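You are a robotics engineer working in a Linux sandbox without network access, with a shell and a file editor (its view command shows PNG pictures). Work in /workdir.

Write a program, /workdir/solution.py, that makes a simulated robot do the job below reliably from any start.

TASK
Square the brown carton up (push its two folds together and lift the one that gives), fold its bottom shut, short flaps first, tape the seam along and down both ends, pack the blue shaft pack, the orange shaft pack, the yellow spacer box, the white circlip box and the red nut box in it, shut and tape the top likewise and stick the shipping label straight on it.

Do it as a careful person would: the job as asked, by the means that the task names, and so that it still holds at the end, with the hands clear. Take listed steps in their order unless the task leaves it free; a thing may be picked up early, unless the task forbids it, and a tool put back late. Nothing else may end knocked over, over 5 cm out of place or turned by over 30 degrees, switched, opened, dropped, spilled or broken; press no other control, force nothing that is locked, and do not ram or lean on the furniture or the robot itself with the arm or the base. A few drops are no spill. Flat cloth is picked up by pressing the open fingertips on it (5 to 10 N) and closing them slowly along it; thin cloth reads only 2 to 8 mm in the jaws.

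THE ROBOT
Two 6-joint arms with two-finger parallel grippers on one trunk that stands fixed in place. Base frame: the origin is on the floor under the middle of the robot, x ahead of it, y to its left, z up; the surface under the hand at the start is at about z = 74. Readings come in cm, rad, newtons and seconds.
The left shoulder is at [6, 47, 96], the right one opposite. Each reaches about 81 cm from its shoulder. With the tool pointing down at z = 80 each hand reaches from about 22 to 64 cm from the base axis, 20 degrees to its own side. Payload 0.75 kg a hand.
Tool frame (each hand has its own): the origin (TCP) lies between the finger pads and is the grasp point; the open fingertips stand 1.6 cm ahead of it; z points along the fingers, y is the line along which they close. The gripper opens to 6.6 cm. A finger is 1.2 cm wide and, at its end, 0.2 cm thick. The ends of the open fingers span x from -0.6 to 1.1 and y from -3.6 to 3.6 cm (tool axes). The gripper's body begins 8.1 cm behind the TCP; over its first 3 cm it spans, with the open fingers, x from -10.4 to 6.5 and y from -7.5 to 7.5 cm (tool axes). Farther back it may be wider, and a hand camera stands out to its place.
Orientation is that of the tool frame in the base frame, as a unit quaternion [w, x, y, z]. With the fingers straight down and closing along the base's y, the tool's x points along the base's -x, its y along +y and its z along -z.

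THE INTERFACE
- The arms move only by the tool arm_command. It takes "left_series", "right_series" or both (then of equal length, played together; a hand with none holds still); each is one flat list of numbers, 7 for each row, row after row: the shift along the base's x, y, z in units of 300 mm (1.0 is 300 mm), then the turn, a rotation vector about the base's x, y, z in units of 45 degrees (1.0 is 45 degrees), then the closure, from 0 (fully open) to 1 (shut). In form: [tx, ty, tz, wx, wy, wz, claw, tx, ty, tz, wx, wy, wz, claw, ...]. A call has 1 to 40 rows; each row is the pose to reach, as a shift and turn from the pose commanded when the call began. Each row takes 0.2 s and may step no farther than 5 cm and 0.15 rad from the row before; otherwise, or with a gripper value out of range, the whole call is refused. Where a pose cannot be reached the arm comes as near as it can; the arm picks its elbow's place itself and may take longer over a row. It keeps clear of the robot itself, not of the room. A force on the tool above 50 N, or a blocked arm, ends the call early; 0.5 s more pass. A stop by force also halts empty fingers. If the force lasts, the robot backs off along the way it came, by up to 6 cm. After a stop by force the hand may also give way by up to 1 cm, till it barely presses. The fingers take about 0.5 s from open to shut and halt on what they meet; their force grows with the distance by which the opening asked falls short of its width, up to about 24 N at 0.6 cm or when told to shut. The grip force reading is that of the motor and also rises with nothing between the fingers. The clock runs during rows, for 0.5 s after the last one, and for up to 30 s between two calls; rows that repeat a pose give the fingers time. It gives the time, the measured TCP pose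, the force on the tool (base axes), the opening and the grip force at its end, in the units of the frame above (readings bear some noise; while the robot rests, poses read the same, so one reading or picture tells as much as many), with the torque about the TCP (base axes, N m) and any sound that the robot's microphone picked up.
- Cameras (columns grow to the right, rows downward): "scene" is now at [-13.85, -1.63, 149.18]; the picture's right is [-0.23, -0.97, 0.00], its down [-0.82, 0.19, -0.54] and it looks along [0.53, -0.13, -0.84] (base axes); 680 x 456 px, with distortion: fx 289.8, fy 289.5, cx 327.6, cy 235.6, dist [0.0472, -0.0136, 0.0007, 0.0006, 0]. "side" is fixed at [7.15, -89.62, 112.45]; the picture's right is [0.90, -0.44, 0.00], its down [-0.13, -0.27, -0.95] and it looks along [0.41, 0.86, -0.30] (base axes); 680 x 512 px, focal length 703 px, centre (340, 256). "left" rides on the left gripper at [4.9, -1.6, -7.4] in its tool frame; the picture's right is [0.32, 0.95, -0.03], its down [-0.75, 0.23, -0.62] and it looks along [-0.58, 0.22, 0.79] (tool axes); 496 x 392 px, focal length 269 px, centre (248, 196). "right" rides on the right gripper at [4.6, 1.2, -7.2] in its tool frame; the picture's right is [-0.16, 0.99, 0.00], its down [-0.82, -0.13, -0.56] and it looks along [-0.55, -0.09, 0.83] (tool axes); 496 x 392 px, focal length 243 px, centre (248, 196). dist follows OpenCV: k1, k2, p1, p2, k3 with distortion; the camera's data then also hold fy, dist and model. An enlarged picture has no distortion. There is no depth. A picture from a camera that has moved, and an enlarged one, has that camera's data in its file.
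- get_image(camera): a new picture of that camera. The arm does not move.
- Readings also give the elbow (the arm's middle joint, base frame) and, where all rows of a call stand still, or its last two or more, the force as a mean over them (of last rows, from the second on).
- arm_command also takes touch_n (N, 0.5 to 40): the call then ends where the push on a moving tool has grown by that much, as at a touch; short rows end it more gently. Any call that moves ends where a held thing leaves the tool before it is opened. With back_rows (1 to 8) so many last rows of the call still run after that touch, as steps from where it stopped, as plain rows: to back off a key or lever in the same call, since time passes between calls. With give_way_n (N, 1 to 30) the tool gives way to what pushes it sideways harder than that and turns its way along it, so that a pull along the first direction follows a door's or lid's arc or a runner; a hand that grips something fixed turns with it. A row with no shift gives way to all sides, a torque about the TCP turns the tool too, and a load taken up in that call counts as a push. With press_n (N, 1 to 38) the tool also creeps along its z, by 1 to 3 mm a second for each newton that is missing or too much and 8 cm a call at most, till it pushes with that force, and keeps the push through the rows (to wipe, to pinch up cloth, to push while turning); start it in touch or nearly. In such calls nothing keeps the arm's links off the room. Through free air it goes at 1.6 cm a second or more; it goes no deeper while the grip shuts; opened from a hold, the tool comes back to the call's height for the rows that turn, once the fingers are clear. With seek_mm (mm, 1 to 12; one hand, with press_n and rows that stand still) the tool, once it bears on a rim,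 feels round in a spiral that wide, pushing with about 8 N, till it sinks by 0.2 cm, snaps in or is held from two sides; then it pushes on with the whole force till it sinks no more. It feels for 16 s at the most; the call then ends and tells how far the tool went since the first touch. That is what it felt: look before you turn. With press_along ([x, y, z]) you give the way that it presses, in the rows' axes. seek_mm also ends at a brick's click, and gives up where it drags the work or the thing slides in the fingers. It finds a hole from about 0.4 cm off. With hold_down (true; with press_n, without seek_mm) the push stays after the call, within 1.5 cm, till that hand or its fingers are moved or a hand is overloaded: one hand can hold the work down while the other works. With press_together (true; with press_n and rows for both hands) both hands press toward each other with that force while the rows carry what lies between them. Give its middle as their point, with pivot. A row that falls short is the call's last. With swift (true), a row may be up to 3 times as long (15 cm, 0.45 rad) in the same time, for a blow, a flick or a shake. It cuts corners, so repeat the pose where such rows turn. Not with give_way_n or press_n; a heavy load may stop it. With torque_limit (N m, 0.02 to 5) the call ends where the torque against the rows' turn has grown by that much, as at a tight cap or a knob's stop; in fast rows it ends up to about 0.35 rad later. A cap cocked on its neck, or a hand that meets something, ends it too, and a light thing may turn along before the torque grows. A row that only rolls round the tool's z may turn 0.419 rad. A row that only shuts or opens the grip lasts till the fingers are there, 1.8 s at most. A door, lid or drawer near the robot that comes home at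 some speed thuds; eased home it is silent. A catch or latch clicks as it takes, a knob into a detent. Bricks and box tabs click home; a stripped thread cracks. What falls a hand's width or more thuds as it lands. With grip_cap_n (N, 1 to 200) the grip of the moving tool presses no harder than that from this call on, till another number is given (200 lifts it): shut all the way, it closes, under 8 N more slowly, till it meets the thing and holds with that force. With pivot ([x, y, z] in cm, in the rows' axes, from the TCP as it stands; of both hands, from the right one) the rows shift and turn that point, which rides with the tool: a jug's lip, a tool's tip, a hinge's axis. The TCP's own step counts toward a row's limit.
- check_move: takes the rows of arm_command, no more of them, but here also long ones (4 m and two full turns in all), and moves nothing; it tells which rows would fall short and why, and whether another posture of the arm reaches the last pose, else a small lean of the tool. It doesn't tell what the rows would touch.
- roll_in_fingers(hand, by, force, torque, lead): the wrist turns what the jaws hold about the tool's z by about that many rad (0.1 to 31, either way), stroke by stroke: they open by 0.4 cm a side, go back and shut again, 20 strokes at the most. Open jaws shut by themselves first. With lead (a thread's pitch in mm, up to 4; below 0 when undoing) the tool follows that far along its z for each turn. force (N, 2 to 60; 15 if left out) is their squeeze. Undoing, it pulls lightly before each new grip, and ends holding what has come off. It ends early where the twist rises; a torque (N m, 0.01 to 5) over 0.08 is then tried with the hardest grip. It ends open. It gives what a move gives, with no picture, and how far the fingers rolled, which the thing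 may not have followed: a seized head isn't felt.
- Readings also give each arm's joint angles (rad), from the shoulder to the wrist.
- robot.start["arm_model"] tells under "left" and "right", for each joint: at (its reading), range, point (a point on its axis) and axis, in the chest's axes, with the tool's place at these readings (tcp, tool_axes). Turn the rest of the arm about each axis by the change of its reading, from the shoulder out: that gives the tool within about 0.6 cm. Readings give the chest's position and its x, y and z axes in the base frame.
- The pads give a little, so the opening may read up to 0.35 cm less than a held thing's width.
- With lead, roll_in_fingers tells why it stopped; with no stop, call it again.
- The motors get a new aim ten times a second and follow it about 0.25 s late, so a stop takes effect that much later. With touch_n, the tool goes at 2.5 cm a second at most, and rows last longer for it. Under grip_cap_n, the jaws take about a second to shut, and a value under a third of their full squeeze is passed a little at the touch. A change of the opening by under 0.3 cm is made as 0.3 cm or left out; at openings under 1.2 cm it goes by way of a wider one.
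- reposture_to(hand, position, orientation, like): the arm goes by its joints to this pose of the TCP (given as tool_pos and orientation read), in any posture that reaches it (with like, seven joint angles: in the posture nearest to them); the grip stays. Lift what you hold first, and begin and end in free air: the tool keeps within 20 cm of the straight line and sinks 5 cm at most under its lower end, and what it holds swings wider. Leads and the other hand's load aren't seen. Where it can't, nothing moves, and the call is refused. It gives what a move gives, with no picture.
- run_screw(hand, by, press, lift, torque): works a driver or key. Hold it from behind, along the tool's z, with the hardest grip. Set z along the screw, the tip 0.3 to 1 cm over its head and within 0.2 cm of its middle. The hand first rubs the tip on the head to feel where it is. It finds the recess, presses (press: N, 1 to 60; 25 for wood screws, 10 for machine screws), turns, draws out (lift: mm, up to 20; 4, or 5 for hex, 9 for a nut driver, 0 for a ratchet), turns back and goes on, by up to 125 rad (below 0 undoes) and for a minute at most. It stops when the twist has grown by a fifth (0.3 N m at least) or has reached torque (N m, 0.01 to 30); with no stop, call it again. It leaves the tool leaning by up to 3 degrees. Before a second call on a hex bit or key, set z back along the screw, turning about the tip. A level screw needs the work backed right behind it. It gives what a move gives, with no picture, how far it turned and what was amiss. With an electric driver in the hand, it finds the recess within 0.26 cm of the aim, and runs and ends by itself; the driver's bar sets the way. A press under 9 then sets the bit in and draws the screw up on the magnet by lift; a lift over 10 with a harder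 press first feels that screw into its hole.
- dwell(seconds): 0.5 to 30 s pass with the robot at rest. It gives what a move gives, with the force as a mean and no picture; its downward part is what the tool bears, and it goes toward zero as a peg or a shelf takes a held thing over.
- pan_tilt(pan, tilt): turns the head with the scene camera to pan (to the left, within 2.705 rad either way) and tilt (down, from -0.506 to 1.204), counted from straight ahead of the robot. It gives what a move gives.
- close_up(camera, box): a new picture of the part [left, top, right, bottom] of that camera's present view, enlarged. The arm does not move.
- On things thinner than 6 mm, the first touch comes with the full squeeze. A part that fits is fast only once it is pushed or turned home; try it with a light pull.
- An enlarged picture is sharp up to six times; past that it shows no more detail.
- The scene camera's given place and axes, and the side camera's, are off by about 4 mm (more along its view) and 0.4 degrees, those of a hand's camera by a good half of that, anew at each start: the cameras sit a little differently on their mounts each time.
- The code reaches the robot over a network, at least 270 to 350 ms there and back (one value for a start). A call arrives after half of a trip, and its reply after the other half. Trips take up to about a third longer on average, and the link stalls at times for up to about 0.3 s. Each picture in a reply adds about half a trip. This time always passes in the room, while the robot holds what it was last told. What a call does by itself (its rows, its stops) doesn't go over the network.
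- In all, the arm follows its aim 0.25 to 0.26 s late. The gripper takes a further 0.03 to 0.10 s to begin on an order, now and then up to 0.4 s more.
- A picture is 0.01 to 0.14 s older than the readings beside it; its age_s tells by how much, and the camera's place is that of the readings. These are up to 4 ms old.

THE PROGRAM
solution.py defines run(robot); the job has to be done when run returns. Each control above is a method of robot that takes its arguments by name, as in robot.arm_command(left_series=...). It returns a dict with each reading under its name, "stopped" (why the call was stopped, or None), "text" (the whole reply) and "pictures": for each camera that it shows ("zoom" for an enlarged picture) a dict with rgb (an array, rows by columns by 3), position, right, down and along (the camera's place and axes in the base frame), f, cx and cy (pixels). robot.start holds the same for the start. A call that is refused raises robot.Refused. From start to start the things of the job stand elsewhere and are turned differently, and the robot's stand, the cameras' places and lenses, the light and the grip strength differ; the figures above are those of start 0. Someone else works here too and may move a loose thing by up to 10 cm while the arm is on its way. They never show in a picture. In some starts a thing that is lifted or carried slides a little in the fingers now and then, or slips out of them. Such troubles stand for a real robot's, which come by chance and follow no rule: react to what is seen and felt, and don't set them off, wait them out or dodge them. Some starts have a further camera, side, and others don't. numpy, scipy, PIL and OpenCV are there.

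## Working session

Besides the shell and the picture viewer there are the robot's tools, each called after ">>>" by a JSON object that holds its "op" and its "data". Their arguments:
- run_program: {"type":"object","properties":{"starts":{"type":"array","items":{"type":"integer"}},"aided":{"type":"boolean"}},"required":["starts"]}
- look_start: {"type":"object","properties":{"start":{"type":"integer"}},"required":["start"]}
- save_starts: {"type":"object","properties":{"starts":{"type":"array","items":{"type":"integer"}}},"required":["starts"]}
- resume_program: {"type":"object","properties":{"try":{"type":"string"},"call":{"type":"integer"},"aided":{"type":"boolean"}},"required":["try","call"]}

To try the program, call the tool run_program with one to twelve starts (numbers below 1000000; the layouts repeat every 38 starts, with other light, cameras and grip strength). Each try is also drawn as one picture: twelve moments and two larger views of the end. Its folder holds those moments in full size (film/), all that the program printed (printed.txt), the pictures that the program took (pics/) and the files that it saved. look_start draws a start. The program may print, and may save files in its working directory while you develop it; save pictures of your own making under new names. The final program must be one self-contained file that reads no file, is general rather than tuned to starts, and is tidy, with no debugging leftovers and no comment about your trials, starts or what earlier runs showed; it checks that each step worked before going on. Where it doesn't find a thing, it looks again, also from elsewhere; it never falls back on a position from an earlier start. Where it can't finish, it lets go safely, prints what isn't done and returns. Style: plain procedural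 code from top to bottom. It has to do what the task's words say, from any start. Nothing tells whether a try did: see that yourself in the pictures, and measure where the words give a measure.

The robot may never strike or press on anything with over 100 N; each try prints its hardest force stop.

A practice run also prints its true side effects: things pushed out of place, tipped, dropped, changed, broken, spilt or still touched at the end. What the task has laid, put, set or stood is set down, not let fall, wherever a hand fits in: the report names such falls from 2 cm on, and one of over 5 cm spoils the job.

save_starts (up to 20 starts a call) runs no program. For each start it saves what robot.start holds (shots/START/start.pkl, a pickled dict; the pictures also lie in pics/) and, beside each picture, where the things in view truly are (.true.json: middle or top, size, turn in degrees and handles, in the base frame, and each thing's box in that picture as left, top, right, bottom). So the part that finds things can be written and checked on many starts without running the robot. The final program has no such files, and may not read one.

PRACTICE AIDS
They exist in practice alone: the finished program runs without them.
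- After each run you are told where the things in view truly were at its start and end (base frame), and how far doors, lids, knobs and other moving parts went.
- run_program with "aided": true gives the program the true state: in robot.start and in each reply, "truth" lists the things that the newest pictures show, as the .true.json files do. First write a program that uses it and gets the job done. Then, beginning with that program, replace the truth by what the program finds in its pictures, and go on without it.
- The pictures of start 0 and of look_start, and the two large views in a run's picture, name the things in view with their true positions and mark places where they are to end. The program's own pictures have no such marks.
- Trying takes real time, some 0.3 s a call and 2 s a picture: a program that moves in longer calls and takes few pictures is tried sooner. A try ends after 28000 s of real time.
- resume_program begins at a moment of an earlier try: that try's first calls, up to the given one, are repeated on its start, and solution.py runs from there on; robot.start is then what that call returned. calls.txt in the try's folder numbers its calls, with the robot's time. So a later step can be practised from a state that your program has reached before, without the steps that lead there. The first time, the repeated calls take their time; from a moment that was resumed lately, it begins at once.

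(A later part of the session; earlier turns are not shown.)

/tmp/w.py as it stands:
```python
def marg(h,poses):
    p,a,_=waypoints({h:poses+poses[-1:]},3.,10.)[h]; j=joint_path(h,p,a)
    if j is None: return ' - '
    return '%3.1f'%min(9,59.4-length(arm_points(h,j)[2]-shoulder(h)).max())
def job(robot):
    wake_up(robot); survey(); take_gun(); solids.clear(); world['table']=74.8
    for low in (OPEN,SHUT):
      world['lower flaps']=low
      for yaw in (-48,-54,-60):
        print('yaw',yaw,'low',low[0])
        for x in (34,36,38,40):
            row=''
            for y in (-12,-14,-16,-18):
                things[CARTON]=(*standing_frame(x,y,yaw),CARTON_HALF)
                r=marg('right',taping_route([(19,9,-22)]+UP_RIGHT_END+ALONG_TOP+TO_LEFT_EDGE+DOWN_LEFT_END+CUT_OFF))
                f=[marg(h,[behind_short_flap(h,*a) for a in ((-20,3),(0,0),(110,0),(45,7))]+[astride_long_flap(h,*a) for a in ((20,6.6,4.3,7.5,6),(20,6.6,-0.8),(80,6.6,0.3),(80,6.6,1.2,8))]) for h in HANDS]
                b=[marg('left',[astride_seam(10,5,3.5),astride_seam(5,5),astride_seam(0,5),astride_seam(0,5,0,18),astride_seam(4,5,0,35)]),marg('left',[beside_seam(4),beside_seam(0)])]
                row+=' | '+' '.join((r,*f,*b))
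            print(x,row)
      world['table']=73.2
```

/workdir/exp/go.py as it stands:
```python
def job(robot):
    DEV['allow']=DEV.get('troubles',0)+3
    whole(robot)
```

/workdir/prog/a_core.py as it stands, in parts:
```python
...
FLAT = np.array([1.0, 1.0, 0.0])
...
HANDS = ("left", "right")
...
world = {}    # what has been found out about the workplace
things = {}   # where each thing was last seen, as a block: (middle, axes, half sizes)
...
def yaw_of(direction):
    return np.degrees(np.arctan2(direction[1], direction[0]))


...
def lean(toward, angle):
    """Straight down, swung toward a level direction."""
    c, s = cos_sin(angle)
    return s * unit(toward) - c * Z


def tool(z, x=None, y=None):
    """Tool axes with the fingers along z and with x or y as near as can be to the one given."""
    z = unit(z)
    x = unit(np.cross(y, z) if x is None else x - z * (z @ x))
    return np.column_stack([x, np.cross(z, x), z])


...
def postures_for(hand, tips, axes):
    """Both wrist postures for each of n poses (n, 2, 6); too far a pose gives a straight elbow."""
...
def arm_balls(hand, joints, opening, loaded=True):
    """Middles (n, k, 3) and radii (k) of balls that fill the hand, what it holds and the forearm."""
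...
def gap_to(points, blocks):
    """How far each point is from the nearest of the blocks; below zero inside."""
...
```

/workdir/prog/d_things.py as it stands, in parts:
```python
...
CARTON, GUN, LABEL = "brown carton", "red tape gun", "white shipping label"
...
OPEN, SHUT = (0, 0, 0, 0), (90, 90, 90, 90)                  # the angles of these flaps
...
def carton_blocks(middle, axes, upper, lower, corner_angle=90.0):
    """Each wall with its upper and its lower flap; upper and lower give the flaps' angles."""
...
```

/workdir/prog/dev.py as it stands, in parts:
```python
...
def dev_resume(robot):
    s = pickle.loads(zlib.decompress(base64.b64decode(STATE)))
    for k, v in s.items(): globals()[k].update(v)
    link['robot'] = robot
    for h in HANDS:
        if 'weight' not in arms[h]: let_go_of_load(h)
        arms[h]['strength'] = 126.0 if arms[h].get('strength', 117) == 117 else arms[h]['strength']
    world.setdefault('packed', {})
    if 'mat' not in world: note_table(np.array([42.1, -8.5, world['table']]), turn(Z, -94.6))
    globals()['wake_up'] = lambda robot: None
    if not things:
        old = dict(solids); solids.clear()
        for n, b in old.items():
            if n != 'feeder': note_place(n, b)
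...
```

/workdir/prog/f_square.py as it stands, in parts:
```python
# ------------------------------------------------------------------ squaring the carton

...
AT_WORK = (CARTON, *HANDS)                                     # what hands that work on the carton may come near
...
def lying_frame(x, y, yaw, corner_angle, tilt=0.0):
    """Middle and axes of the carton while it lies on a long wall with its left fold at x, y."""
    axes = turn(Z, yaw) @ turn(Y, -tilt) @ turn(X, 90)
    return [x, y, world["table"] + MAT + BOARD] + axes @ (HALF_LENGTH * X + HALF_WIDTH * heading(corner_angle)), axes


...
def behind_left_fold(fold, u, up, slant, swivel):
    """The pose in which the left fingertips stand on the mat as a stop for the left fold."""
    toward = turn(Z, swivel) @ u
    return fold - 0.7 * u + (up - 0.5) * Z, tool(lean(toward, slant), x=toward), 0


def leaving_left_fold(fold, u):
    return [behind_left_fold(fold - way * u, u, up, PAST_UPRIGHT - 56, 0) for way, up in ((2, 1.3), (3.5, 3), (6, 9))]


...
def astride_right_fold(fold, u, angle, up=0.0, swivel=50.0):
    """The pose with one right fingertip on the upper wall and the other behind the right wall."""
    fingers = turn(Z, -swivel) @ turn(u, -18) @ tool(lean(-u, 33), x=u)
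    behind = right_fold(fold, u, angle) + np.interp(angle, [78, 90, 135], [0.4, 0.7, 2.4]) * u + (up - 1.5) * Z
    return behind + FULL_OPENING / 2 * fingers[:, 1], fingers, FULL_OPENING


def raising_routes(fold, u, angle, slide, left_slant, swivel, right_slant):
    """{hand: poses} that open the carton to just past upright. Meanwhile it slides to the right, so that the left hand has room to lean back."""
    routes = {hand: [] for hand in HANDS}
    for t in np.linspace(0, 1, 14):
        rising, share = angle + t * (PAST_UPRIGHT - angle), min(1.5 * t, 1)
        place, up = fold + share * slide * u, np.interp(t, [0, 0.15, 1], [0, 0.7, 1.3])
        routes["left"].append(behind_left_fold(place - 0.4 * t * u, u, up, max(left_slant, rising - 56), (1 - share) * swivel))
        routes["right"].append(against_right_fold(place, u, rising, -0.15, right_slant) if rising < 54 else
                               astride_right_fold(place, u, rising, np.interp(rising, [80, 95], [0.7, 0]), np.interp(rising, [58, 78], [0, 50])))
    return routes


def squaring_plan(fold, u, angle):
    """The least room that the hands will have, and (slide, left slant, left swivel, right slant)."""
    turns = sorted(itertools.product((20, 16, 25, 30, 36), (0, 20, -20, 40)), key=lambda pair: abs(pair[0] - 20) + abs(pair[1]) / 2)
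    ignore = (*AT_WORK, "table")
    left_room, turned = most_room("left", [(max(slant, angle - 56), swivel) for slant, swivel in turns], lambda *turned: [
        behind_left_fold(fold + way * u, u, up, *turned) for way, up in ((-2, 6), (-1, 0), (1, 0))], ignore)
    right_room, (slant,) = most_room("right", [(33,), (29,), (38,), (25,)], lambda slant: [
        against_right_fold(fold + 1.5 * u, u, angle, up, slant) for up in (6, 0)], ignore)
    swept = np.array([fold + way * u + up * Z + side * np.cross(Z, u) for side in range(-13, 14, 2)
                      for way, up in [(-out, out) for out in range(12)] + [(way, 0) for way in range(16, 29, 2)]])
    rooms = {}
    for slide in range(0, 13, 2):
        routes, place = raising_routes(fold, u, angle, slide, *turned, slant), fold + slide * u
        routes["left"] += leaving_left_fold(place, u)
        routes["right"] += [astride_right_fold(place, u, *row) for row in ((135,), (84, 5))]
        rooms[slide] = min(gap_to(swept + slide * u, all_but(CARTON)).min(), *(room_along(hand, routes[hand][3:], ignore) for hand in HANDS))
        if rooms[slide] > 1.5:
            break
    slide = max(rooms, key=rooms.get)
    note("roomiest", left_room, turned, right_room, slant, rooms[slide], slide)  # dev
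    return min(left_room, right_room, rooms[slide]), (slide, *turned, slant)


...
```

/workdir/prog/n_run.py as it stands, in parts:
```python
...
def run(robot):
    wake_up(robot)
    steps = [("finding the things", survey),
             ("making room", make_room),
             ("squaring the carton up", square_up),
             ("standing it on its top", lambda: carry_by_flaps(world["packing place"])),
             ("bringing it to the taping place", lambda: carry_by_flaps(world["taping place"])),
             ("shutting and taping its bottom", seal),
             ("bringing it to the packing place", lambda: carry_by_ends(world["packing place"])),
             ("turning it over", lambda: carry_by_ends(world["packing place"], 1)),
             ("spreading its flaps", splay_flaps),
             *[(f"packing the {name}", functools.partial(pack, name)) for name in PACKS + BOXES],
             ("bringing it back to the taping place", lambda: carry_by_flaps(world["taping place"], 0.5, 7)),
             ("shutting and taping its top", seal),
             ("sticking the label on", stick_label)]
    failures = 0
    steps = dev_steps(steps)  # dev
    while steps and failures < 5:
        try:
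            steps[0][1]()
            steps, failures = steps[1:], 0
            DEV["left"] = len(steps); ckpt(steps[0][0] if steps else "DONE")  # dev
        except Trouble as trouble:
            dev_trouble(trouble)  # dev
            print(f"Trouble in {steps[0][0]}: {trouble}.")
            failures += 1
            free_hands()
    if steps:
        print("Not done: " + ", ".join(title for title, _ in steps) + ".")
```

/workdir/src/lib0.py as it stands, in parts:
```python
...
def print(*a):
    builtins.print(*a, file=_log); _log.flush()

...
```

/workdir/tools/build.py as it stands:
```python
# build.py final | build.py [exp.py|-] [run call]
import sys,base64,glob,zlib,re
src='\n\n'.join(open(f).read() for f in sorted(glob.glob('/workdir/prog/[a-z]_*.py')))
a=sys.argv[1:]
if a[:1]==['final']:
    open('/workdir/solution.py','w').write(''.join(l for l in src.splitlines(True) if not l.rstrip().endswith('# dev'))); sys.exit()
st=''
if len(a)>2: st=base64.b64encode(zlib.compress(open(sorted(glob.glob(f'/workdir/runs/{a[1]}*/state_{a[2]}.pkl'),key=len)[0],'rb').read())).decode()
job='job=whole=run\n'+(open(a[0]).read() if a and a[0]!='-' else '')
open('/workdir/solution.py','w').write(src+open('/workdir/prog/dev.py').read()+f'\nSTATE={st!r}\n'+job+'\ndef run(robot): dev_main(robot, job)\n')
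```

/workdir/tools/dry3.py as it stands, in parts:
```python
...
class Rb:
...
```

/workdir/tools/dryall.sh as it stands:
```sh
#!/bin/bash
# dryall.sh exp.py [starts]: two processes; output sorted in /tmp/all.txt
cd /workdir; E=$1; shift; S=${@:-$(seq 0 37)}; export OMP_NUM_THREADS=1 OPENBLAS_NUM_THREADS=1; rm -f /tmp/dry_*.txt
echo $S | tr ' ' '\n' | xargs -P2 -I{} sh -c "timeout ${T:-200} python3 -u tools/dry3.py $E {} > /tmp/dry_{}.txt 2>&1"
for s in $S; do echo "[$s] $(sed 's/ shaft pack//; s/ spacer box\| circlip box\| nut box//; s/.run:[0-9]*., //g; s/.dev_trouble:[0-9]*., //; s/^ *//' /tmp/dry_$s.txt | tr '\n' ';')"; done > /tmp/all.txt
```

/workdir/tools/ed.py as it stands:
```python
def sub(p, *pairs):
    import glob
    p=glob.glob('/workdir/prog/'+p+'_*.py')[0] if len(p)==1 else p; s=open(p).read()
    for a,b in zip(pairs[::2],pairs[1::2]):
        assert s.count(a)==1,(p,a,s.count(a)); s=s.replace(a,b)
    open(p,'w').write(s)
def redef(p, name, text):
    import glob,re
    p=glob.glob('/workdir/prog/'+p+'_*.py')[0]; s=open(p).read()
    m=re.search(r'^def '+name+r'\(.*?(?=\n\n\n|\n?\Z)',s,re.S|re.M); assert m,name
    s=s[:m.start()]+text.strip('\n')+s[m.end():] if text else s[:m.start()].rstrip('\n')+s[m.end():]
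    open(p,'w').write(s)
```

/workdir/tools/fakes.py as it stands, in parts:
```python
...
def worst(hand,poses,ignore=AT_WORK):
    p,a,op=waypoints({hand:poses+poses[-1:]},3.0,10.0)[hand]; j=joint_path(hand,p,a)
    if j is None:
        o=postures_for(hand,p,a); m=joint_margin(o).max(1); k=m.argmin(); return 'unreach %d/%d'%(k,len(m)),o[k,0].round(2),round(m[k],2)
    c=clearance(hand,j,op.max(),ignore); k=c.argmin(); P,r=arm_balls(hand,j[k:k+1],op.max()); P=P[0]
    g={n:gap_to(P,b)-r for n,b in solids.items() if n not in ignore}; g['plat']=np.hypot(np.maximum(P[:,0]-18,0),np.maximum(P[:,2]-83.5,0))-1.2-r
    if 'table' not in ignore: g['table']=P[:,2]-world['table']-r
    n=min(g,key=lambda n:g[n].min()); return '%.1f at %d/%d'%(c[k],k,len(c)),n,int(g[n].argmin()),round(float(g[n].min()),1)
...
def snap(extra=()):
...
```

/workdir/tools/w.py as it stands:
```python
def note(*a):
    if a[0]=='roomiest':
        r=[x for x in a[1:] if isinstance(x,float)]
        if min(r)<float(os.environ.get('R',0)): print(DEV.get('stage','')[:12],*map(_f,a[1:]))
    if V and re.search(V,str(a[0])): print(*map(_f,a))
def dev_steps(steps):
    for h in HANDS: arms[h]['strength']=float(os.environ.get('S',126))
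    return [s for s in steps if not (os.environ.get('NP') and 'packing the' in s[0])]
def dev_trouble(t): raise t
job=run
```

```bash
cd /workdir && python3 tools/build.py exp/go.py 084_start0 185 && cat > /tmp/q.py <<'EOF'
exec(open('/workdir/tools/w.py').read())
def dev_steps(steps): return steps[:3]
def square_up():
    middle,axes,_=things[CARTON]; u=axes[:,0]; fold=(middle-21.5*u)*FLAT+(world['table']+0.6)*Z
    room,plan=squaring_plan(fold,u,2.0); print(fold,yaw_of(u))
    for sl in (0,4,8,12):
        r=raising_routes(fold,u,2.0,sl,*plan[1:]); place=fold+sl*u
        r["left"] += leaving_left_fold(place, u); r["right"] += [astride_right_fold(place, u, *row) for row in ((135,), (84, 5))]
        print(sl,[worst(h,r[h][3:],(*AT_WORK,'table')) for h in HANDS])
    snap()
EOF
R=-200 python3 tools/dry3.py /tmp/q.py 7 37 5 28 31 10 19 24 | cut -c1-200; cat tools/snaps.py; python3 tools/snaps.py 7 37 5 28 31 10 19 24
```

```text
[40.26 11.19 75.5 ] -80.0
0 [('-2.6 at 10/17', 'yellow spacer box', 18, -2.6), ('6.4 at 0/24', 'red tape gun', 17, 6.4)]
4 [('-2.6 at 11/17', 'yellow spacer box', 18, -2.6), ('6.3 at 0/24', 'red tape gun', 17, 6.3)]
8 [('-1.4 at 10/17', 'white circlip box', 18, -1.4), ('5.6 at 0/24', 'red tape gun', 1, 5.6)]
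12 [('-1.5 at 11/17', 'white circlip box', 18, -1.5), ('4.5 at 0/24', 'red tape gun', 1, 4.5)]
7 ok 7 5 1.1
[50.57 -5.36 73.7 ] -108.0
0 [('unreach 4/17', array([0.69, 1.45, 0.2 , 0.58, 1.22, 1.95]), np.float64(-0.38)), ('6.9 at 0/24', 'red tape gun', 16, 6.9)]
4 [('unreach 3/17', array([0.74, 1.45, 0.2 , 0.54, 1.15, 2.07]), np.float64(-0.38)), ('6.5 at 0/24', 'red tape gun', 16, 6.5)]
8 [('unreach 2/17', array([0.78, 1.45, 0.2 , 0.5 , 1.09, 2.19]), np.float64(-0.38)), ('5.5 at 0/24', 'red tape gun', 5, 5.5)]
12 [('unreach 1/17', array([0.8 , 1.45, 0.2 , 0.46, 1.04, 2.29]), np.float64(-0.38)), ('4.5 at 0/24', 'red tape gun', 5, 4.5)]
37 ok 140 62 2.5
[40.43 14.81 73.6 ] -76.66075109663659
0 [('-2.9 at 10/17', 'red nut box', 18, -2.9), ('7.2 at 0/24', 'red tape gun', 16, 7.2)]
4 [('-2.9 at 11/17', 'red nut box', 18, -2.9), ('6.7 at 0/24', 'red tape gun', 16, 6.7)]
8 [('-2.9 at 11/17', 'red nut box', 18, -2.9), ('6.4 at 0/24', 'red tape gun', 16, 6.4)]
12 [('-0.1 at 12/17', 'red nut box', 18, -0.1), ('5.4 at 0/24', 'red tape gun', 5, 5.4)]
5 ok 83 34 1.5
[41.66 16.4  74.7 ] -89.00000000000001
0 [('-2.7 at 11/17', 'yellow spacer box', 18, -2.7), ('6.6 at 0/24', 'red tape gun', 1, 6.6)]
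4 [('-1.2 at 11/17', 'yellow spacer box', 18, -1.2), ('5.9 at 0/24', 'red tape gun', 1, 5.9)]
8 [('-0.8 at 10/17', 'red nut box', 18, -0.8), ('5.1 at 0/24', 'red tape gun', 0, 5.1)]
12 [('-1.3 at 11/17', 'red nut box', 18, -1.3), ('4.3 at 0/24', 'red tape gun', 0, 4.3)]
28 ok 8 5 0.7
[45.17 -3.   74.3 ] -104.0
0 [('-0.9 at 11/17', 'red nut box', 18, -0.9), ('7.4 at 0/24', 'red tape gun', 1, 7.4)]
4 [('unreach 6/17', array([0.82, 1.25, 0.51, 0.4 , 1.17, 2.03]), np.float64(-0.07)), ('6.6 at 0/24', 'red tape gun', 1, 6.6)]
8 [('unreach 4/17', array([0.86, 1.4 , 0.2 , 0.35, 1.27, 2.2 ]), np.float64(-0.38)), ('5.9 at 0/24', 'red tape gun', 1, 5.9)]
12 [('unreach 3/17', array([0.89, 1.4 , 0.2 , 0.33, 1.25, 2.27]), np.float64(-0.38)), ('5.1 at 0/24', 'red tape gun', 0, 5.1)]
31 ok 79 34 1.5
[48.85 -4.91 74.8 ] -119.99999999999999
0 [('unreach 3/17', array([0.69, 1.43, 0.2 , 0.6 , 1.3 , 1.85]), np.float64(-0.38)), ('2.6 at 0/24', 'plat', 2, 2.8)]
4 [('unreach 2/17', array([0.73, 1.43, 0.2 , 0.58, 1.23, 1.96]), np.float64(-0.38)), ('1.7 at 0/24', 'plat', 2, 2.2)]
8 [('unreach 2/17', array([0.77, 1.43, 0.2 , 0.57, 1.21, 1.99]), np.float64(-0.38)), ('0.8 at 0/24', 'plat', 2, 1.6)]
12 [('unreach 1/17', array([0.8 , 1.43, 0.2 , 0.54, 1.16, 2.09]), np.float64(-0.38)), ('-1.0 at 6/24', 'plat', 0, 5.5)]
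10 ok 133 61 2.9
[48.84 -9.6  75.4 ] -111.00000000000001
0 [('unreach 0/17', array([0.82, 1.38, 0.2 , 0.32, 1.42, 2.  ]), np.float64(-0.38)), ('6.2 at 0/24', 'red tape gun', 6, 6.2)]
4 [('unreach 0/17', array([0.83, 1.38, 0.2 , 0.31, 1.41, 2.01]), np.float64(-0.38)), ('5.7 at 0/24', 'red tape gun', 6, 5.7)]
8 [('unreach 0/17', array([0.85, 1.38, 0.2 , 0.31, 1.41, 2.03]), np.float64(-0.38)), ('5.1 at 0/24', 'red tape gun', 5, 5.1)]
12 [('unreach 0/17', array([0.87, 1.38, 0.2 , 0.31, 1.4 , 2.05]), np.float64(-0.38)), ('4.5 at 0/24', 'red tape gun', 5, 4.5)]
19 ok 121 51 1.9
[41.89 -6.87 74.6 ] -114.00000000000001
0 [('unreach 6/17', array([0.84, 1.24, 0.51, 0.42, 1.23, 1.88]), np.float64(-0.07)), ('-0.5 at 0/24', 'plat', 2, 0.1)]
4 [('unreach 5/17', array([0.9 , 1.4 , 0.2 , 0.38, 1.33, 2.05]), np.float64(-0.38)), ('-0.8 at 0/24', 'plat', 2, -0.2)]
8 [('unreach 3/17', array([0.94, 1.4 , 0.2 , 0.34, 1.26, 2.25]), np.float64(-0.38)), ('-1.8 at 6/24', 'plat', 0, 4.8)]
12 [('unreach 2/17', array([0.97, 1.4 , 0.2 , 0.3 , 1.22, 2.36]), np.float64(-0.38)), ('-2.6 at 10/24', 'plat', 4, 6.8)]
24 ok 115 48 2.0
import sys; A=sys.argv[1:]
exec(open('/workdir/tools/env.py').read())
mont([np.load(f'/tmp/snap_{s}.npy') for s in A],4)
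```

>>> {"op": "resume_program", "data": {"try": "084_start0", "call": 185, "aided": true}}

```text
start 0: the program ran to its end; ended at 401 s after 0 calls; force stops 0; side effects: none; picture: runs/085_start0/film.png
truly, at the start (base frame, cm): brown carton middle [36.7, -8.2, 74.2], turned -94.0 degrees; blue shaft pack middle [55.3, -0.3, 75.2], turned -95.0 degrees; brown carton inside top [32.2, -7.9, 82.4], turned -94.0 degrees; orange shaft pack middle [54.6, -30.7, 75.2], turned -88.0 degrees; yellow spacer box middle [45.1, 12.3, 75.6], turned -37.0 degrees; white circlip box middle [31.0, 12.9, 75.6], turned -176.0 degrees; red nut box middle [32.3, 32.5, 75.6], turned 102.0 degrees; shipping label middle [48.8, 24.0, 81.3], turned -94.0 degrees; brown carton left bottom flap middle [28.3, -2.1, 74.9], turned to 0.0 degrees (shut 90.0, open 0.0); brown carton front bottom flap middle [27.6, -7.5, 74.2], turned to 0.0 degrees (shut 90.0, open 0.0); brown carton left wall middle [37.1, -2.7, 74.9], turned to 2.0 degrees (shut 90.0, open 0.0); label feeder middle [51.3, 23.8, 77.6], turned -94.0 degrees; brown carton back bottom flap middle [26.4, -23.5, 75.2], turned to 0.0 degrees (shut 90.0, open 0.0); brown carton back wall middle [35.5, -24.2, 75.2], turned to 178.0 degrees (shut 90.0, open 0.0); brown carton left top flap middle [45.8, -3.4, 74.9], turned to 0.0 degrees (shut 90.0, open 0.0); brown carton front top flap middle [45.8, -8.9, 74.2], turned to 0.0 degrees (shut 90.0, open 0.0)
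truly, at the end (base frame, cm): brown carton middle [36.7, -8.3, 74.2], turned -94.0 degrees; blue shaft pack middle [55.3, -0.3, 75.2], turned -95.0 degrees; brown carton inside top [32.2, -8.0, 82.4], turned -94.0 degrees; orange shaft pack middle [54.6, -30.7, 75.2], turned -88.0 degrees; yellow spacer box middle [36.0, 24.5, 75.6], turned 120.0 degrees; white circlip box middle [26.3, 25.1, 75.6], turned 120.0 degrees; red nut box middle [29.9, 34.4, 75.6], turned -60.0 degrees; shipping label middle [48.8, 24.0, 81.3], turned -94.0 degrees; red tape gun middle [37.2, -52.8, 76.7], turned 53.0 degrees
truly, parts that move: brown carton left bottom flap turns from 90 (shut) to 0 (open) degrees: 0 at the start, 0 to 0 on the way, 0 at the end; brown carton front bottom flap turns from 90 (shut) to 0 (open) degrees: 0 at the start, 0 to 0 on the way, 0 at the end; brown carton left wall turns from 90 (shut) to 0 (open) degrees: 2 at the start, 2 to 2 on the way, 2 at the end; brown carton back bottom flap turns from 90 (shut) to 0 (open) degrees: 0 at the start, 0 to 0 on the way, 0 at the end; brown carton back wall turns from 90 (shut) to 0 (open) degrees: 178 at the start, 178 to 178 on the way, 178 at the end; brown carton left top flap turns from 90 (shut) to 0 (open) degrees: 0 at the start, 0 to 0 on the way, 0 at the end; brown carton front top flap turns from 90 (shut) to 0 (open) degrees: 0 at the start, 0 to 0 on the way, 0 at the end; brown carton right bottom flap turns from 90 (shut) to 0 (open) degrees: -0 at the start, -0 to -0 on the way, -0 at the end
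```

View /workdir/v/a.png

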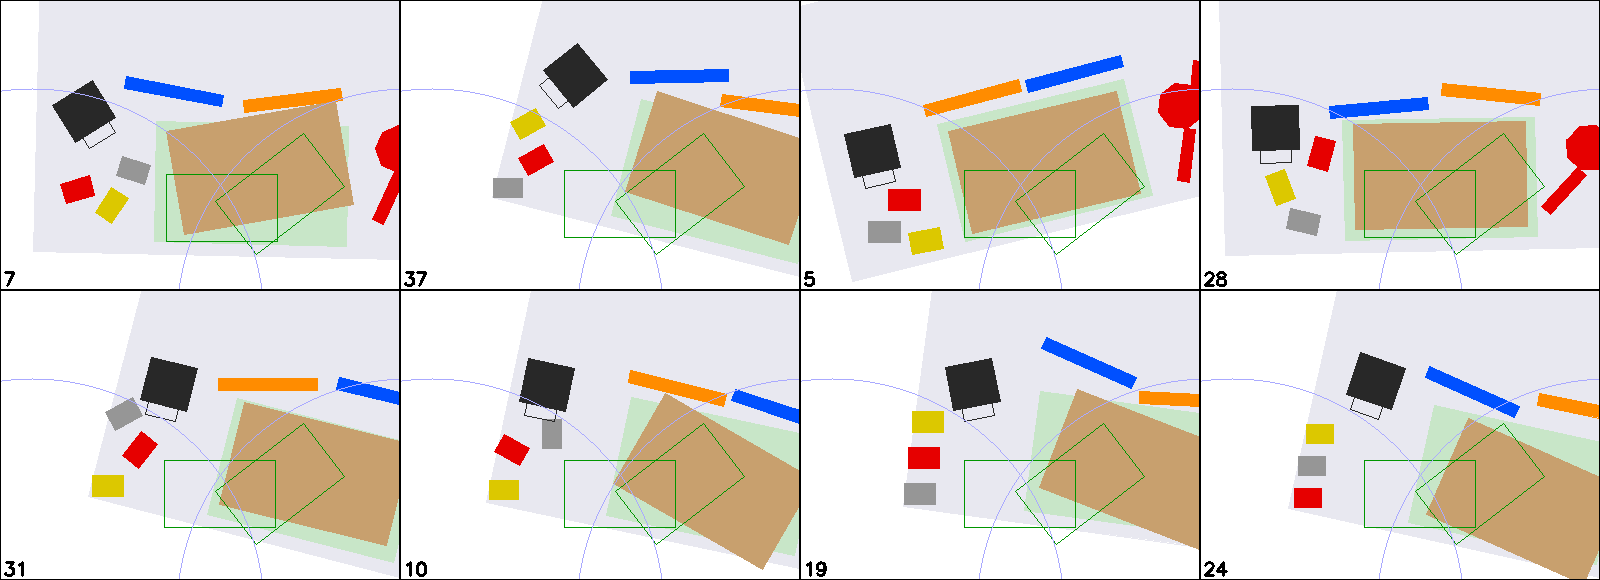

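```bash
cd /workdir && tail -2 runs/085_start0/log.txt | cut -c1-150; cat > /tmp/e.py <<'EOF'
exec(open('/workdir/tools/ed.py').read())
sub('/workdir/prog/dev.py',"world.setdefault('packed', {})","world.setdefault('packed', {}); world.setdefault('corner angle', 2.0)")
sub('f','tool(lean(toward, slant), x=toward), 0','tool(lean(toward, slant), x=-Z), 0','PAST_UPRIGHT - 56','PAST_UPRIGHT - 46','rising - 56','rising - 46','angle - 56','angle - 46')
EOF
python3 /tmp/e.py; cat > /tmp/q.py <<'EOF'
exec(open('/workdir/tools/w.py').read())
def dev_steps(steps): return steps[:5]
_rr=raise_fold
def raise_fold(fold,u,angle,plan):
    if Rb.s==3:
        r=raising_routes(fold,u,angle,*plan)
        for k,t in enumerate(np.linspace(0,1,14)):
            th=angle+t*(101-angle); pl=fold+min(1.5*t,1)*plan[0]*u; B=carton_blocks(*lying_frame(*pl[:2],yaw_of(u),th),OPEN,OPEN,th)
            p=r['left'][k]; j=postures_for('left',p[0][None],p[1][None])[0,:1]; P,R=arm_balls('left',j,0); g=gap_to(P[0],B)-R; print(round(th),g[8:].min().round(1),g[1:4].round(1),end=' ')
    return _rr(fold,u,angle,plan)
EOF
time R=1.2 T=100 tools/dryall.sh /tmp/q.py; sed 's/making room[^;]*;//g; s/squaring the//; s/standing it//g; s/[0-9]* ok.*//' /tmp/all.txt | cut -c1-430
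```

```text
185 CRASH KeyError 'corner angle' (job:2276 run:2169 square_up:1269)
185 CKPT end t 400.70 cpu 0.54
[0]  3.90 (20 0) 0.50 25 1.80 4;  left 0.37 (49 16);  right 0.33 (49 16);
[1]  4.78 (20 0) 1.16 25 2.17 4;
[2]  2.66 (20 0) 0.50 25 2.39 8;  left -0.27 (49 4);
[3] 24 8.9 [1.1 2.9 5. ] 30 8.2 [1.4 3.2 5.3] 36 7.4 [1.7 3.5 5.5] 42 6.1 [1.7 3.4 5.3] 48 4.8 [1.7 3.2 5. ] 54 3.3 [1.7 3.  4.7] 60 1.8 [1.6 2.8 4.3] 65 0.3 [1.5 2.4 3.8] 71 0.1 [1.5 2.4 3.7] 77 0.2 [1.5 2.4 3.8] 83 0.2 [1.5 2.4 3.8] 89 0.2 [1.5 2.4 3.7] 95 0.2 [1.4 2.4 3.7] 101 0.2 [1.3 2.3 3.6] 
[4]  1.55 (36 40) 1.55 25 0.42 0;
[5]  2.11 (20 0) 0.84 25 2.15 8;
[6]   left 0.43 (49 10);  right 0.43 (49 16);
[7]  2.23 (20 0) 0.50 25 0.44 10;
[8]   left 1.15 (49 16);  right 0.45 (37 4);
[9] 
[10]  0.89 (36 40) -1.50 25 -99.00 0;10 TROUBLE the hands have no room at the carton's folds ['square_up:178'];
[11]  4.27 (20 0) 0.64 25 2.18 4;  right 0.43 (49 16);
[12]  2.92 (20 0) 0.93 25 2.12 6;  right 0.83 (49 16);
[13] 
[14]  3.58 (20 0) 0.27 25 2.00 6;
[15] 
[16]  4.09 (20 0) 0.50 25 1.72 8;  right 0.23 (49 10);
[17] 
[18] 
[19]  -99.00 (20 0) 2.91 33 -99.00 0;19 TROUBLE the hands have no room at the carton's folds ['square_up:178'];
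[20] 
[21] 
[22]  3.71 (20 0) -0.13 25 1.52 4;
[23]  4.43 (20 0) 1.08 25 2.24 4;  left 0.13 (49 16);  right 0.13 (49 16);
[24]  1.56 (25 40) -1.70 25 -99.00 0;24 TROUBLE the hands have no room at the carton's folds ['square_up:178'];
[25]  4.30 (20 0) 0.71 25 1.70 8;
[26]   right 1.13 (49 16);
[27]   left 0.22 (49 16);  right 0.13 (49 16);
[28] 
[29]  2.07 (20 20) 3.63 33 1.16 2;  right 0.13 (49 16);
[30] 
[31]  1.55 (25 20) 1.45 25 0.06 2;  right 0.34 (49 16);
[32]  5.39 (20 0) 0.24 25 2.22 4;
[33]  2.97 (20 0) 0.50 25 1.52 8;
[34]  5.36 (20 0) 1.08 25 2.19 4;
[35]   right 0.17 (49 16);
[36] 36 TROUBLE a box is in the carton's way ['make_room:279'];
[37]  0.41 (36 40) 0.76 25 -99.00 0;37 TROUBLE the hands have no room at the carton's folds ['square_up:178'];
real	0m58.878s
user	1m45.542s
sys	0m4.161s
```

```bash
cd /workdir && sed -i 's/ - 46/ - 44/g' prog/f_square.py && python3 tools/build.py exp/go.py 084_start0 185 && cat prog/j_tape.py prog/i_take.py prog/m_label.py
```

```text
# ------------------------------------------------------------------ taping

# The roller's way over the carton, as rows of u, height and the gun's slant. It is set on at each second row.
UP_RIGHT_END = [(17.5, -0.6, -22), (14.7, -0.6, -22), (14.7, 5.2, -22), (14.7, 7.0, -18)]
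ALONG_TOP = [(13.2, 7.0, -15), (13.0, 6.15, -15), (0, 6.15, -15)]
TO_LEFT_EDGE = [(-7, 6.15, 0), (-12.5, 6.15, 45), (-15.6, 6.15, 53)]
DOWN_LEFT_END = [(-15.6, 4.8, 56), (-14.7, 4.6, 57), (-14.7, -0.6, 64)]
CUT_OFF = [(-15.4, -0.6, 35), (-20, 0, 35), (-19, 12, 20)]
WHOLE_STRIP = 13   # the tape is heard to rip off its roll once for every 3 cm that are laid


def heard(sound):
    return link["sounds"].count(sound)


def gun_on_carton(along_seam, height, slant):
    """The gun's middle and axes with its roller in the plane of the seam."""
    middle, axes, _ = things[CARTON]
    gun_axes = axes @ turn(Y, 90 - slant) @ turn(X, 90)
    return middle + axes @ [along_seam, 0, height] - gun_axes @ GUN_ROLLER, gun_axes


def taping_route(rows):
    return [holding_at("right", gun_on_carton(*row)) for row in rows]


def route_to_gun(slant, swivel):
    return [in_frame(things[GUN], GUN_GRIP + up * Z, turn(Z, swivel) @ tool(lean(X, slant), x=X), 5.5) for up in (10, 3, 0)]


def gun_grip_choice():
    return most_room("right", itertools.product((33, 27, 21, 15), (0, 8, -8)), route_to_gun, (GUN, "table", "left"))


def beside_seam(up):
    """The pose in which one pad of the left hand holds the carton down at its far edge, out of the gun's way."""
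    fingers = tool(lean(heading(-35), 58), x=-Z) @ turn(Z, -40)
    return on_carton([-4, 6.8, CARTON_HALF[2] + 0.3 + up] + FULL_OPENING / 2 * fingers[:, 1], fingers, FULL_OPENING)


def roll_on(rows, push):
    """Sets the roller on, takes it to be touching where the arm stops short, and rolls on from there."""
    move(step=0.8, swing=4, right=taping_route(rows[:1]))
    for _ in range(2):
        move(step=0.6, swing=4, hold=2, push={"left": -22 * Z - 0.7 * push * FLAT, "right": push},
             left=[pose_sent("left")], right=taping_route(rows[1:2]))
        middle, axes = carried_frame("right")
        beyond = (middle + axes @ GUN_ROLLER - on_carton([rows[1][0], 0, rows[1][1]], axes, 0)[0]) @ unit(push)
        note_grip("right", GUN, (middle - beyond * unit(push), axes))
        dev_gun("on %.2f" % beyond)  # dev
        if beyond < 0.5:
            break
    move(step=0.6, swing=4, right=taping_route(rows[1:]))
    dev_gun("rolled")  # dev


def run_tape():
    """Rolls the tape up the right end, along the seam and down the left end, and cuts it."""
    move(swing=4, left=[astride_seam(-0.1, 5, 0, 17)])
    exert(left=-22 * Z)
    travel("right", taping_route([(19, 9, -22)] + UP_RIGHT_END + ALONG_TOP + TO_LEFT_EDGE))
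    see_in_hand("right")
    _, u, _ = see_standing(SHUT)
    dev_gun("seen")  # dev
    link["sounds"] = ""
    move(right=taping_route(UP_RIGHT_END[:1]))
    roll_on(UP_RIGHT_END, -7 * u)
    roll_on(ALONG_TOP, -7 * Z)
    exert(left=0 * Z)
    move(left=[astride_seam(4, 5, 0, 35)])
    travel("left", [beside_seam(up) for up in (4, 0)])
    move(step=1, left=[beside_seam(0)])
    exert(left=-22 * Z)
    see_in_hand("right")
    _, u, _ = see_standing(SHUT)
    roll_on(TO_LEFT_EDGE, -7 * Z)
    roll_on(DOWN_LEFT_END, 7 * u)
    move(step=0.6, swing=3, right=taping_route(CUT_OFF[:1]))
    move(step=1, push={"left": -22 * Z, "right": 0 * Z}, left=[pose_sent("left")], right=taping_route(CUT_OFF[1:2]))
    move(right=taping_route(CUT_OFF[2:]))
    exert(left=0 * Z)
    move(left=[beside_seam(4)])
    park("left")
    note("TAPE", heard("rip"), heard("snap"))  # dev


def tape_seam():
    find(GUN)
    _, grip = gun_grip_choice()
    take("right", GUN, lambda: route_to_gun(*grip))
    run_tape()
    put_down("right", things[GUN])
    park("right")
    see_standing(SHUT)
# ------------------------------------------------------------------ taking things and setting them down

GUN_GRIP, GUN_ROLLER, GUN_HANDLE = np.array([-3.4, -1.8, -2.1]), np.array([14.5, -5.15, 0.0]), 2.4
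WEIGHTS = {**dict.fromkeys(PACKS, 5.5), **dict.fromkeys(BOXES, 1.5), GUN: 3.5, LABEL: 0.0}
SQUEEZES = {**dict.fromkeys(PACKS, 20), **dict.fromkeys(BOXES, 12), GUN: 200}


def check_unmoved(hand, name):
    """Looks at a thing from the hand that is about to take it."""
    if not (confirmed(name, look(hand)) or confirmed(name, look_closely(corners_of(*things[name]), 5))):
        raise Trouble(f"the {name} was moved")


def gripped(hand, name):
    width = GUN_HANDLE if name == GUN else 2 * things[name][2][1]
    return -1.0 < reading(hand, "width") - width < 1.4


def balls_of(blocks):
    """Rows of x, y, z and radius of balls that fill the blocks."""
    return np.array([[*(middle + way * axes[:, 0]), length(half[1:])] for middle, axes, half in blocks
                     for way in np.linspace(-1, 1, int(half[0] / half[1]) + 1) * (half[0] - half[1])])


def note_grip(hand, name, frame):
    """Notes that a hand holds a thing whose middle and axes are now as the frame gives them."""
    (tip, fingers), (middle, axes) = pose_now(hand), frame[:2]
    balls = balls_of(gun_blocks(middle, axes) if name == GUN else [(middle, axes, things[name][2])])
    balls[:, :3] = (balls[:, :3] - tip) @ fingers
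    arms[hand].update({"holds": name, "grip": ((tip - middle) @ axes, axes.T @ fingers), "load": balls, "weight": WEIGHTS[name],
                       "weight point": (middle - tip) @ fingers, "working point": (middle + axes @ GUN_ROLLER * (name == GUN) - tip) @ fingers})
    solids.pop(name, None)


def close_on(hand, name):
    """Shuts the jaws on a thing, which squares itself up between them."""
    if pose_now(hand)[0][2] > pose_sent(hand)[0][2] + 0.8:
        raise Trouble(f"the fingers do not get round the {name}")
    set_jaws(0, [hand], SQUEEZES[name])
    show("grip " + name, [hand])  # dev
    if not gripped(hand, name):
        raise Trouble(f"the {name} is not in the jaws")
    (tip, fingers), (middle, axes, _) = pose_now(hand), things[name]
    squared = matrix_of(np.cross(axes[:, 1], fingers[:, 1]) * np.sign(axes[:, 1] @ fingers[:, 1])) @ axes
    offset = (tip - middle) @ axes * [1, 0, 1] + GUN_GRIP * Y * (name == GUN)
    note_grip(hand, name, (tip - squared @ offset, squared))


def take(hand, name, route):
    """Takes a thing and lifts it. route() gives the poses that lead to the grip, from where the thing was last seen."""
    travel(hand, route())
    check_unmoved(hand, name)
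    move(**{hand: route()[1:2]})
    move(step=0.7, hold=1, **{hand: route()[2:]})
    close_on(hand, name)
    move(step=0.5, hold=2, **{hand: [shifted(hand, 2 * Z)]})
    show("trial", [hand]); note("strength", strength_to_spare(hand, *pose_now(hand), WEIGHTS[name]), arms[hand]["strength"])  # dev
    if pose_now(hand)[0][2] < pose_sent(hand)[0][2] - 1.2:
        arms[hand]["strength"] -= 6 + min(strength_to_spare(hand, *pose_now(hand), WEIGHTS[name]), 6)
        move(step=0.5, **{hand: [shifted(hand, -2 * Z)]})
        raise Trouble(f"the {name} is too heavy at this reach")
    move(step=0.8, **{hand: [shifted(hand, (8 if name == GUN else 3) * Z)]})
    show("lifted", [hand])  # dev
    if not gripped(hand, name):
        raise Trouble(f"the {name} has slipped out")


def holding_at(hand, frame):
    """The pose that brings what a hand holds to this middle and these axes."""
    return in_frame(frame, *arms[hand]["grip"], arms[hand]["opening"])


def carried_frame(hand):
    (tip, fingers), (offset, grip) = pose_now(hand), arms[hand]["grip"]
    return tip - fingers @ grip.T @ offset, fingers @ grip.T


def see_in_hand(hand):
    """Corrects the noted grip by a picture, since a thing may slide or swing between the pads."""
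    name, (middle, axes), grip = arms[hand]["holds"], carried_frame(hand), arms[hand]["grip"][0]
    if not gripped(hand, name):
        raise Trouble(f"the {name} has slipped out")

    def block(numbers):
        turned = axes @ matrix_of(np.radians(numbers[3:]))
        return middle + axes @ (grip + numbers[:3]) - turned @ grip, turned, things[name][2]

    def shape(numbers):
        return looks_of(name, block(numbers))[0]

    guesses = [np.array([0, 0, 0, 0, swing, 0]) for swing in (0, 6, -6, 12, -12, 18, -18, 25, -25, 33, -33)]
    view = look_closely(np.vstack(shape(guesses[0])), 5)
    hidden = hidden_part(view, as_parts(solids[CARTON]) if middle[2] < things[CARTON][0][2] + 5 else ())
    numbers, agreement, seen = best_fit(view, name.split()[0], hidden, shape, guesses, [0.5, 0.1, 0.4, 2, 8, 0.5])
    dev_view("held", view, parts=shape(numbers)); note("in hand", name, numbers, agreement, seen, dev_off(name, block(numbers)))  # dev
    if agreement > 0.65 and seen > 0.25:
        note_grip(hand, name, block(numbers))


def put_down(hand, frame):
    """Sets what a hand holds on the table, with this middle and these axes."""
    name, (middle, axes) = arms[hand]["holds"], frame[:2]
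    route = [holding_at(hand, (middle + up * Z, axes)) for up in (10 if name == GUN else 5, 3, 0)]
    travel(hand, route)
    move(step=1, **{hand: route[1:2]})
    move(step=0.5, hold=1, **{hand: route[2:]})
    release(hand, FULL_OPENING)
    note_place(name, (middle, axes, things[name][2]))
    move(step=1.2, **{hand: [shifted(hand, 7 * unit(Z - pose_sent(hand)[1][:, 2]))]})


def release(hand, opening):
    let_go_of_load(hand)
    move(hold=1, **{hand: [pose_sent(hand)]})
    set_jaws(opening, [hand])
# ------------------------------------------------------------------ the label

LABEL_EDGE, LABEL_PINCH, LABEL_ACROSS = 5.7, 1.2, 3.4   # from its middle to its free edge; how much is pinched; its w on the carton


def at_label_edge(roll, slant, back=0.0, up=0.0, opening=0.0):
    """A pose with one finger above the label's free edge and the other below it."""
    return in_frame(things[LABEL], [LABEL_PINCH - LABEL_EDGE - back, 0, up], tool(lean(X, slant), y=roll * Z), opening)


def peeling_route(roll, slant):
    return ([at_label_edge(roll, slant, back, up, 2.6) for back, up in ((5, 4), (3, 0), (0, 0))]
            + [at_label_edge(roll, slant, back, up) for back, up in ((1, 1), (2, 3), (4, 6), (6, 13))])


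def laying_label(roll, way, up, dip=45.0, opening=0.0):
    return on_carton([way, LABEL_ACROSS, CARTON_HALF[2] + up], tool(lean(X, 90 - dip), y=roll * Z), opening)


def press_label(way):
    """Presses on the label with both right fingertips, and keeps pressing."""
    route = [on_carton([way + up / 3, LABEL_ACROSS, CARTON_HALF[2] + 0.3 + up], tool(lean(-X, 25), x=X), 4.0) for up in (3, 0)]
    if length(pose_sent("right")[0] - route[0][0]) > 8:
        travel("right", route)
    move(step=0.8, right=route)
    exert(right=-9 * Z)


def stop_pressing():
    exert(right=0 * Z)
    move(right=[shifted("right", 3 * Z)])


def stick_label():
    """Peels the label off its feeder, lays it along the seam and presses it on."""
    see_standing(SHUT)
    find(LABEL)
    rolls = sorted((1, -1), key=lambda roll: -room_along("left", [laying_label(roll, -3, up) for up in (12, 2)], AT_WORK))
    roll, slant = roomiest("left", itertools.product(rolls, (65, 60, 55, 50)), peeling_route, (LABEL,))
    travel("left", peeling_route(roll, slant))
    check_unmoved("left", LABEL)
    routes = {"left": peeling_route(roll, slant)}
    along(routes, 1, 3, step=0.8, hold=1)
    set_jaws(0, ["left"])
    dev_label("pinch")  # dev
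    along(routes, 3, None, step=0.7)
    dev_label("peeled")  # dev
    arms["left"]["load"] = np.array([[0, -1.5 * roll, 6, 5.5]])
    del solids[LABEL][0]
    travel("left", [laying_label(roll, -4, 11, 15), laying_label(roll, -3, 12), laying_label(roll, -3.6, 2)])
    dev_label("shown")  # dev
    see_standing(SHUT)
    move(left=[laying_label(roll, -3, 12)])
    move(step=0.7, left=[laying_label(roll, way, up) for way, up in ((-3, 7), (-3.6, 4), (-3.6, 2))])
    dev_label("laid")  # dev
    press_label(4.3)
    set_jaws(1.6, ["left"])
    move(step=0.6, left=[laying_label(roll, way, up, opening=1.6) for way, up in ((-6.5, 3.5), (-11, 8))])
    let_go_of_load("left")
    park("left")
    for way in (0.3, -3.7):
        stop_pressing()
        press_label(way)
    stop_pressing()
    park("right")
    dev_label("stuck")  # dev
```

>>> {"op": "resume_program", "data": {"try": "084_start0", "call": 185, "aided": true}}

```text
start 0: the program ran to its end; ended at 1370 s after 415 calls; force stops 0; side effects: none; picture: runs/086_start0/film.png
truly, at the start (base frame, cm): brown carton middle [36.7, -8.2, 74.2], turned -94.0 degrees; blue shaft pack middle [55.3, -0.3, 75.2], turned -95.0 degrees; brown carton inside top [32.2, -7.9, 82.4], turned -94.0 degrees; orange shaft pack middle [54.6, -30.7, 75.2], turned -88.0 degrees; yellow spacer box middle [45.1, 12.3, 75.6], turned -37.0 degrees; white circlip box middle [31.0, 12.9, 75.6], turned -176.0 degrees; red nut box middle [32.3, 32.5, 75.6], turned 102.0 degrees; shipping label middle [48.8, 24.0, 81.3], turned -94.0 degrees; brown carton left bottom flap middle [28.3, -2.1, 74.9], turned to 0.0 degrees (shut 90.0, open 0.0); brown carton front bottom flap middle [27.6, -7.5, 74.2], turned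 to 0.0 degrees (shut 90.0, open 0.0); brown carton left wall middle [37.1, -2.7, 74.9], turned to 2.0 degrees (shut 90.0, open 0.0); label feeder middle [51.3, 23.8, 77.6], turned -94.0 degrees; brown carton back bottom flap middle [26.4, -23.5, 75.2], turned to 0.0 degrees (shut 90.0, open 0.0); brown carton back wall middle [35.5, -24.2, 75.2], turned to 178.0 degrees (shut 90.0, open 0.0); brown carton left top flap middle [45.8, -3.4, 74.9], turned to 0.0 degrees (shut 90.0, open 0.0); brown carton front top flap middle [45.8, -8.9, 74.2], turned to 0.0 degrees (shut 90.0, open 0.0)
truly, at the end (base frame, cm): brown carton middle [45.0, -10.5, 79.3], turned -47.0 degrees; blue shaft pack middle [36.8, -17.9, 76.2], turned 132.0 degrees; brown carton inside top [39.0, -16.1, 74.8], turned -47.0 degrees; orange shaft pack middle [40.8, -14.2, 76.2], turned 133.0 degrees; yellow spacer box middle [33.0, -9.1, 79.3], turned -47.0 degrees; white circlip box middle [38.8, -16.0, 79.3], turned -47.0 degrees; red nut box middle [44.9, -22.0, 79.3], turned -47.0 degrees; shipping label middle [48.8, 24.0, 81.3], turned -94.0 degrees; red tape gun middle [38.4, -54.0, 76.7], turned 51.0 degrees
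truly, parts that move: brown carton left bottom flap turns from 90 (shut) to 0 (open) degrees: 0 at the start, -17.4 to 105.5 on the way, 89.7 at the end; brown carton front bottom flap turns from 90 (shut) to 0 (open) degrees: 0 at the start, 0 to 90.3 on the way, 90 at the end; brown carton left wall turns from 90 (shut) to 0 (open) degrees: 2 at the start, 2 to 135 on the way, 91.7 at the end; brown carton back bottom flap turns from 90 (shut) to 0 (open) degrees: 0 at the start, -0.1 to 90.3 on the way, 90 at the end; brown carton back wall turns from 90 (shut) to 0 (open) degrees: 178 at the start, 45 to 178 on the way, 88.3 at the end; brown carton left top flap turns from 90 (shut) to 0 (open) degrees: 0 at the start, -15.3 to 105.2 on the way, 89.9 at the end; brown carton front top flap turns from 90 (shut) to 0 (open) degrees: 0 at the start, -9.8 to 90.3 on the way, 90.2 at the end; brown carton back top flap turns from 90 (shut) to 0 (open) degrees: 0 at the start, -9.3 to 90.3 on the way, 90.2 at the end
Trouble in shutting and taping its top: the carton is not as expected.
Trouble in shutting and taping its top: the carton is not as expected.
Trouble in shutting and taping its top: the carton is not as expected.
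```

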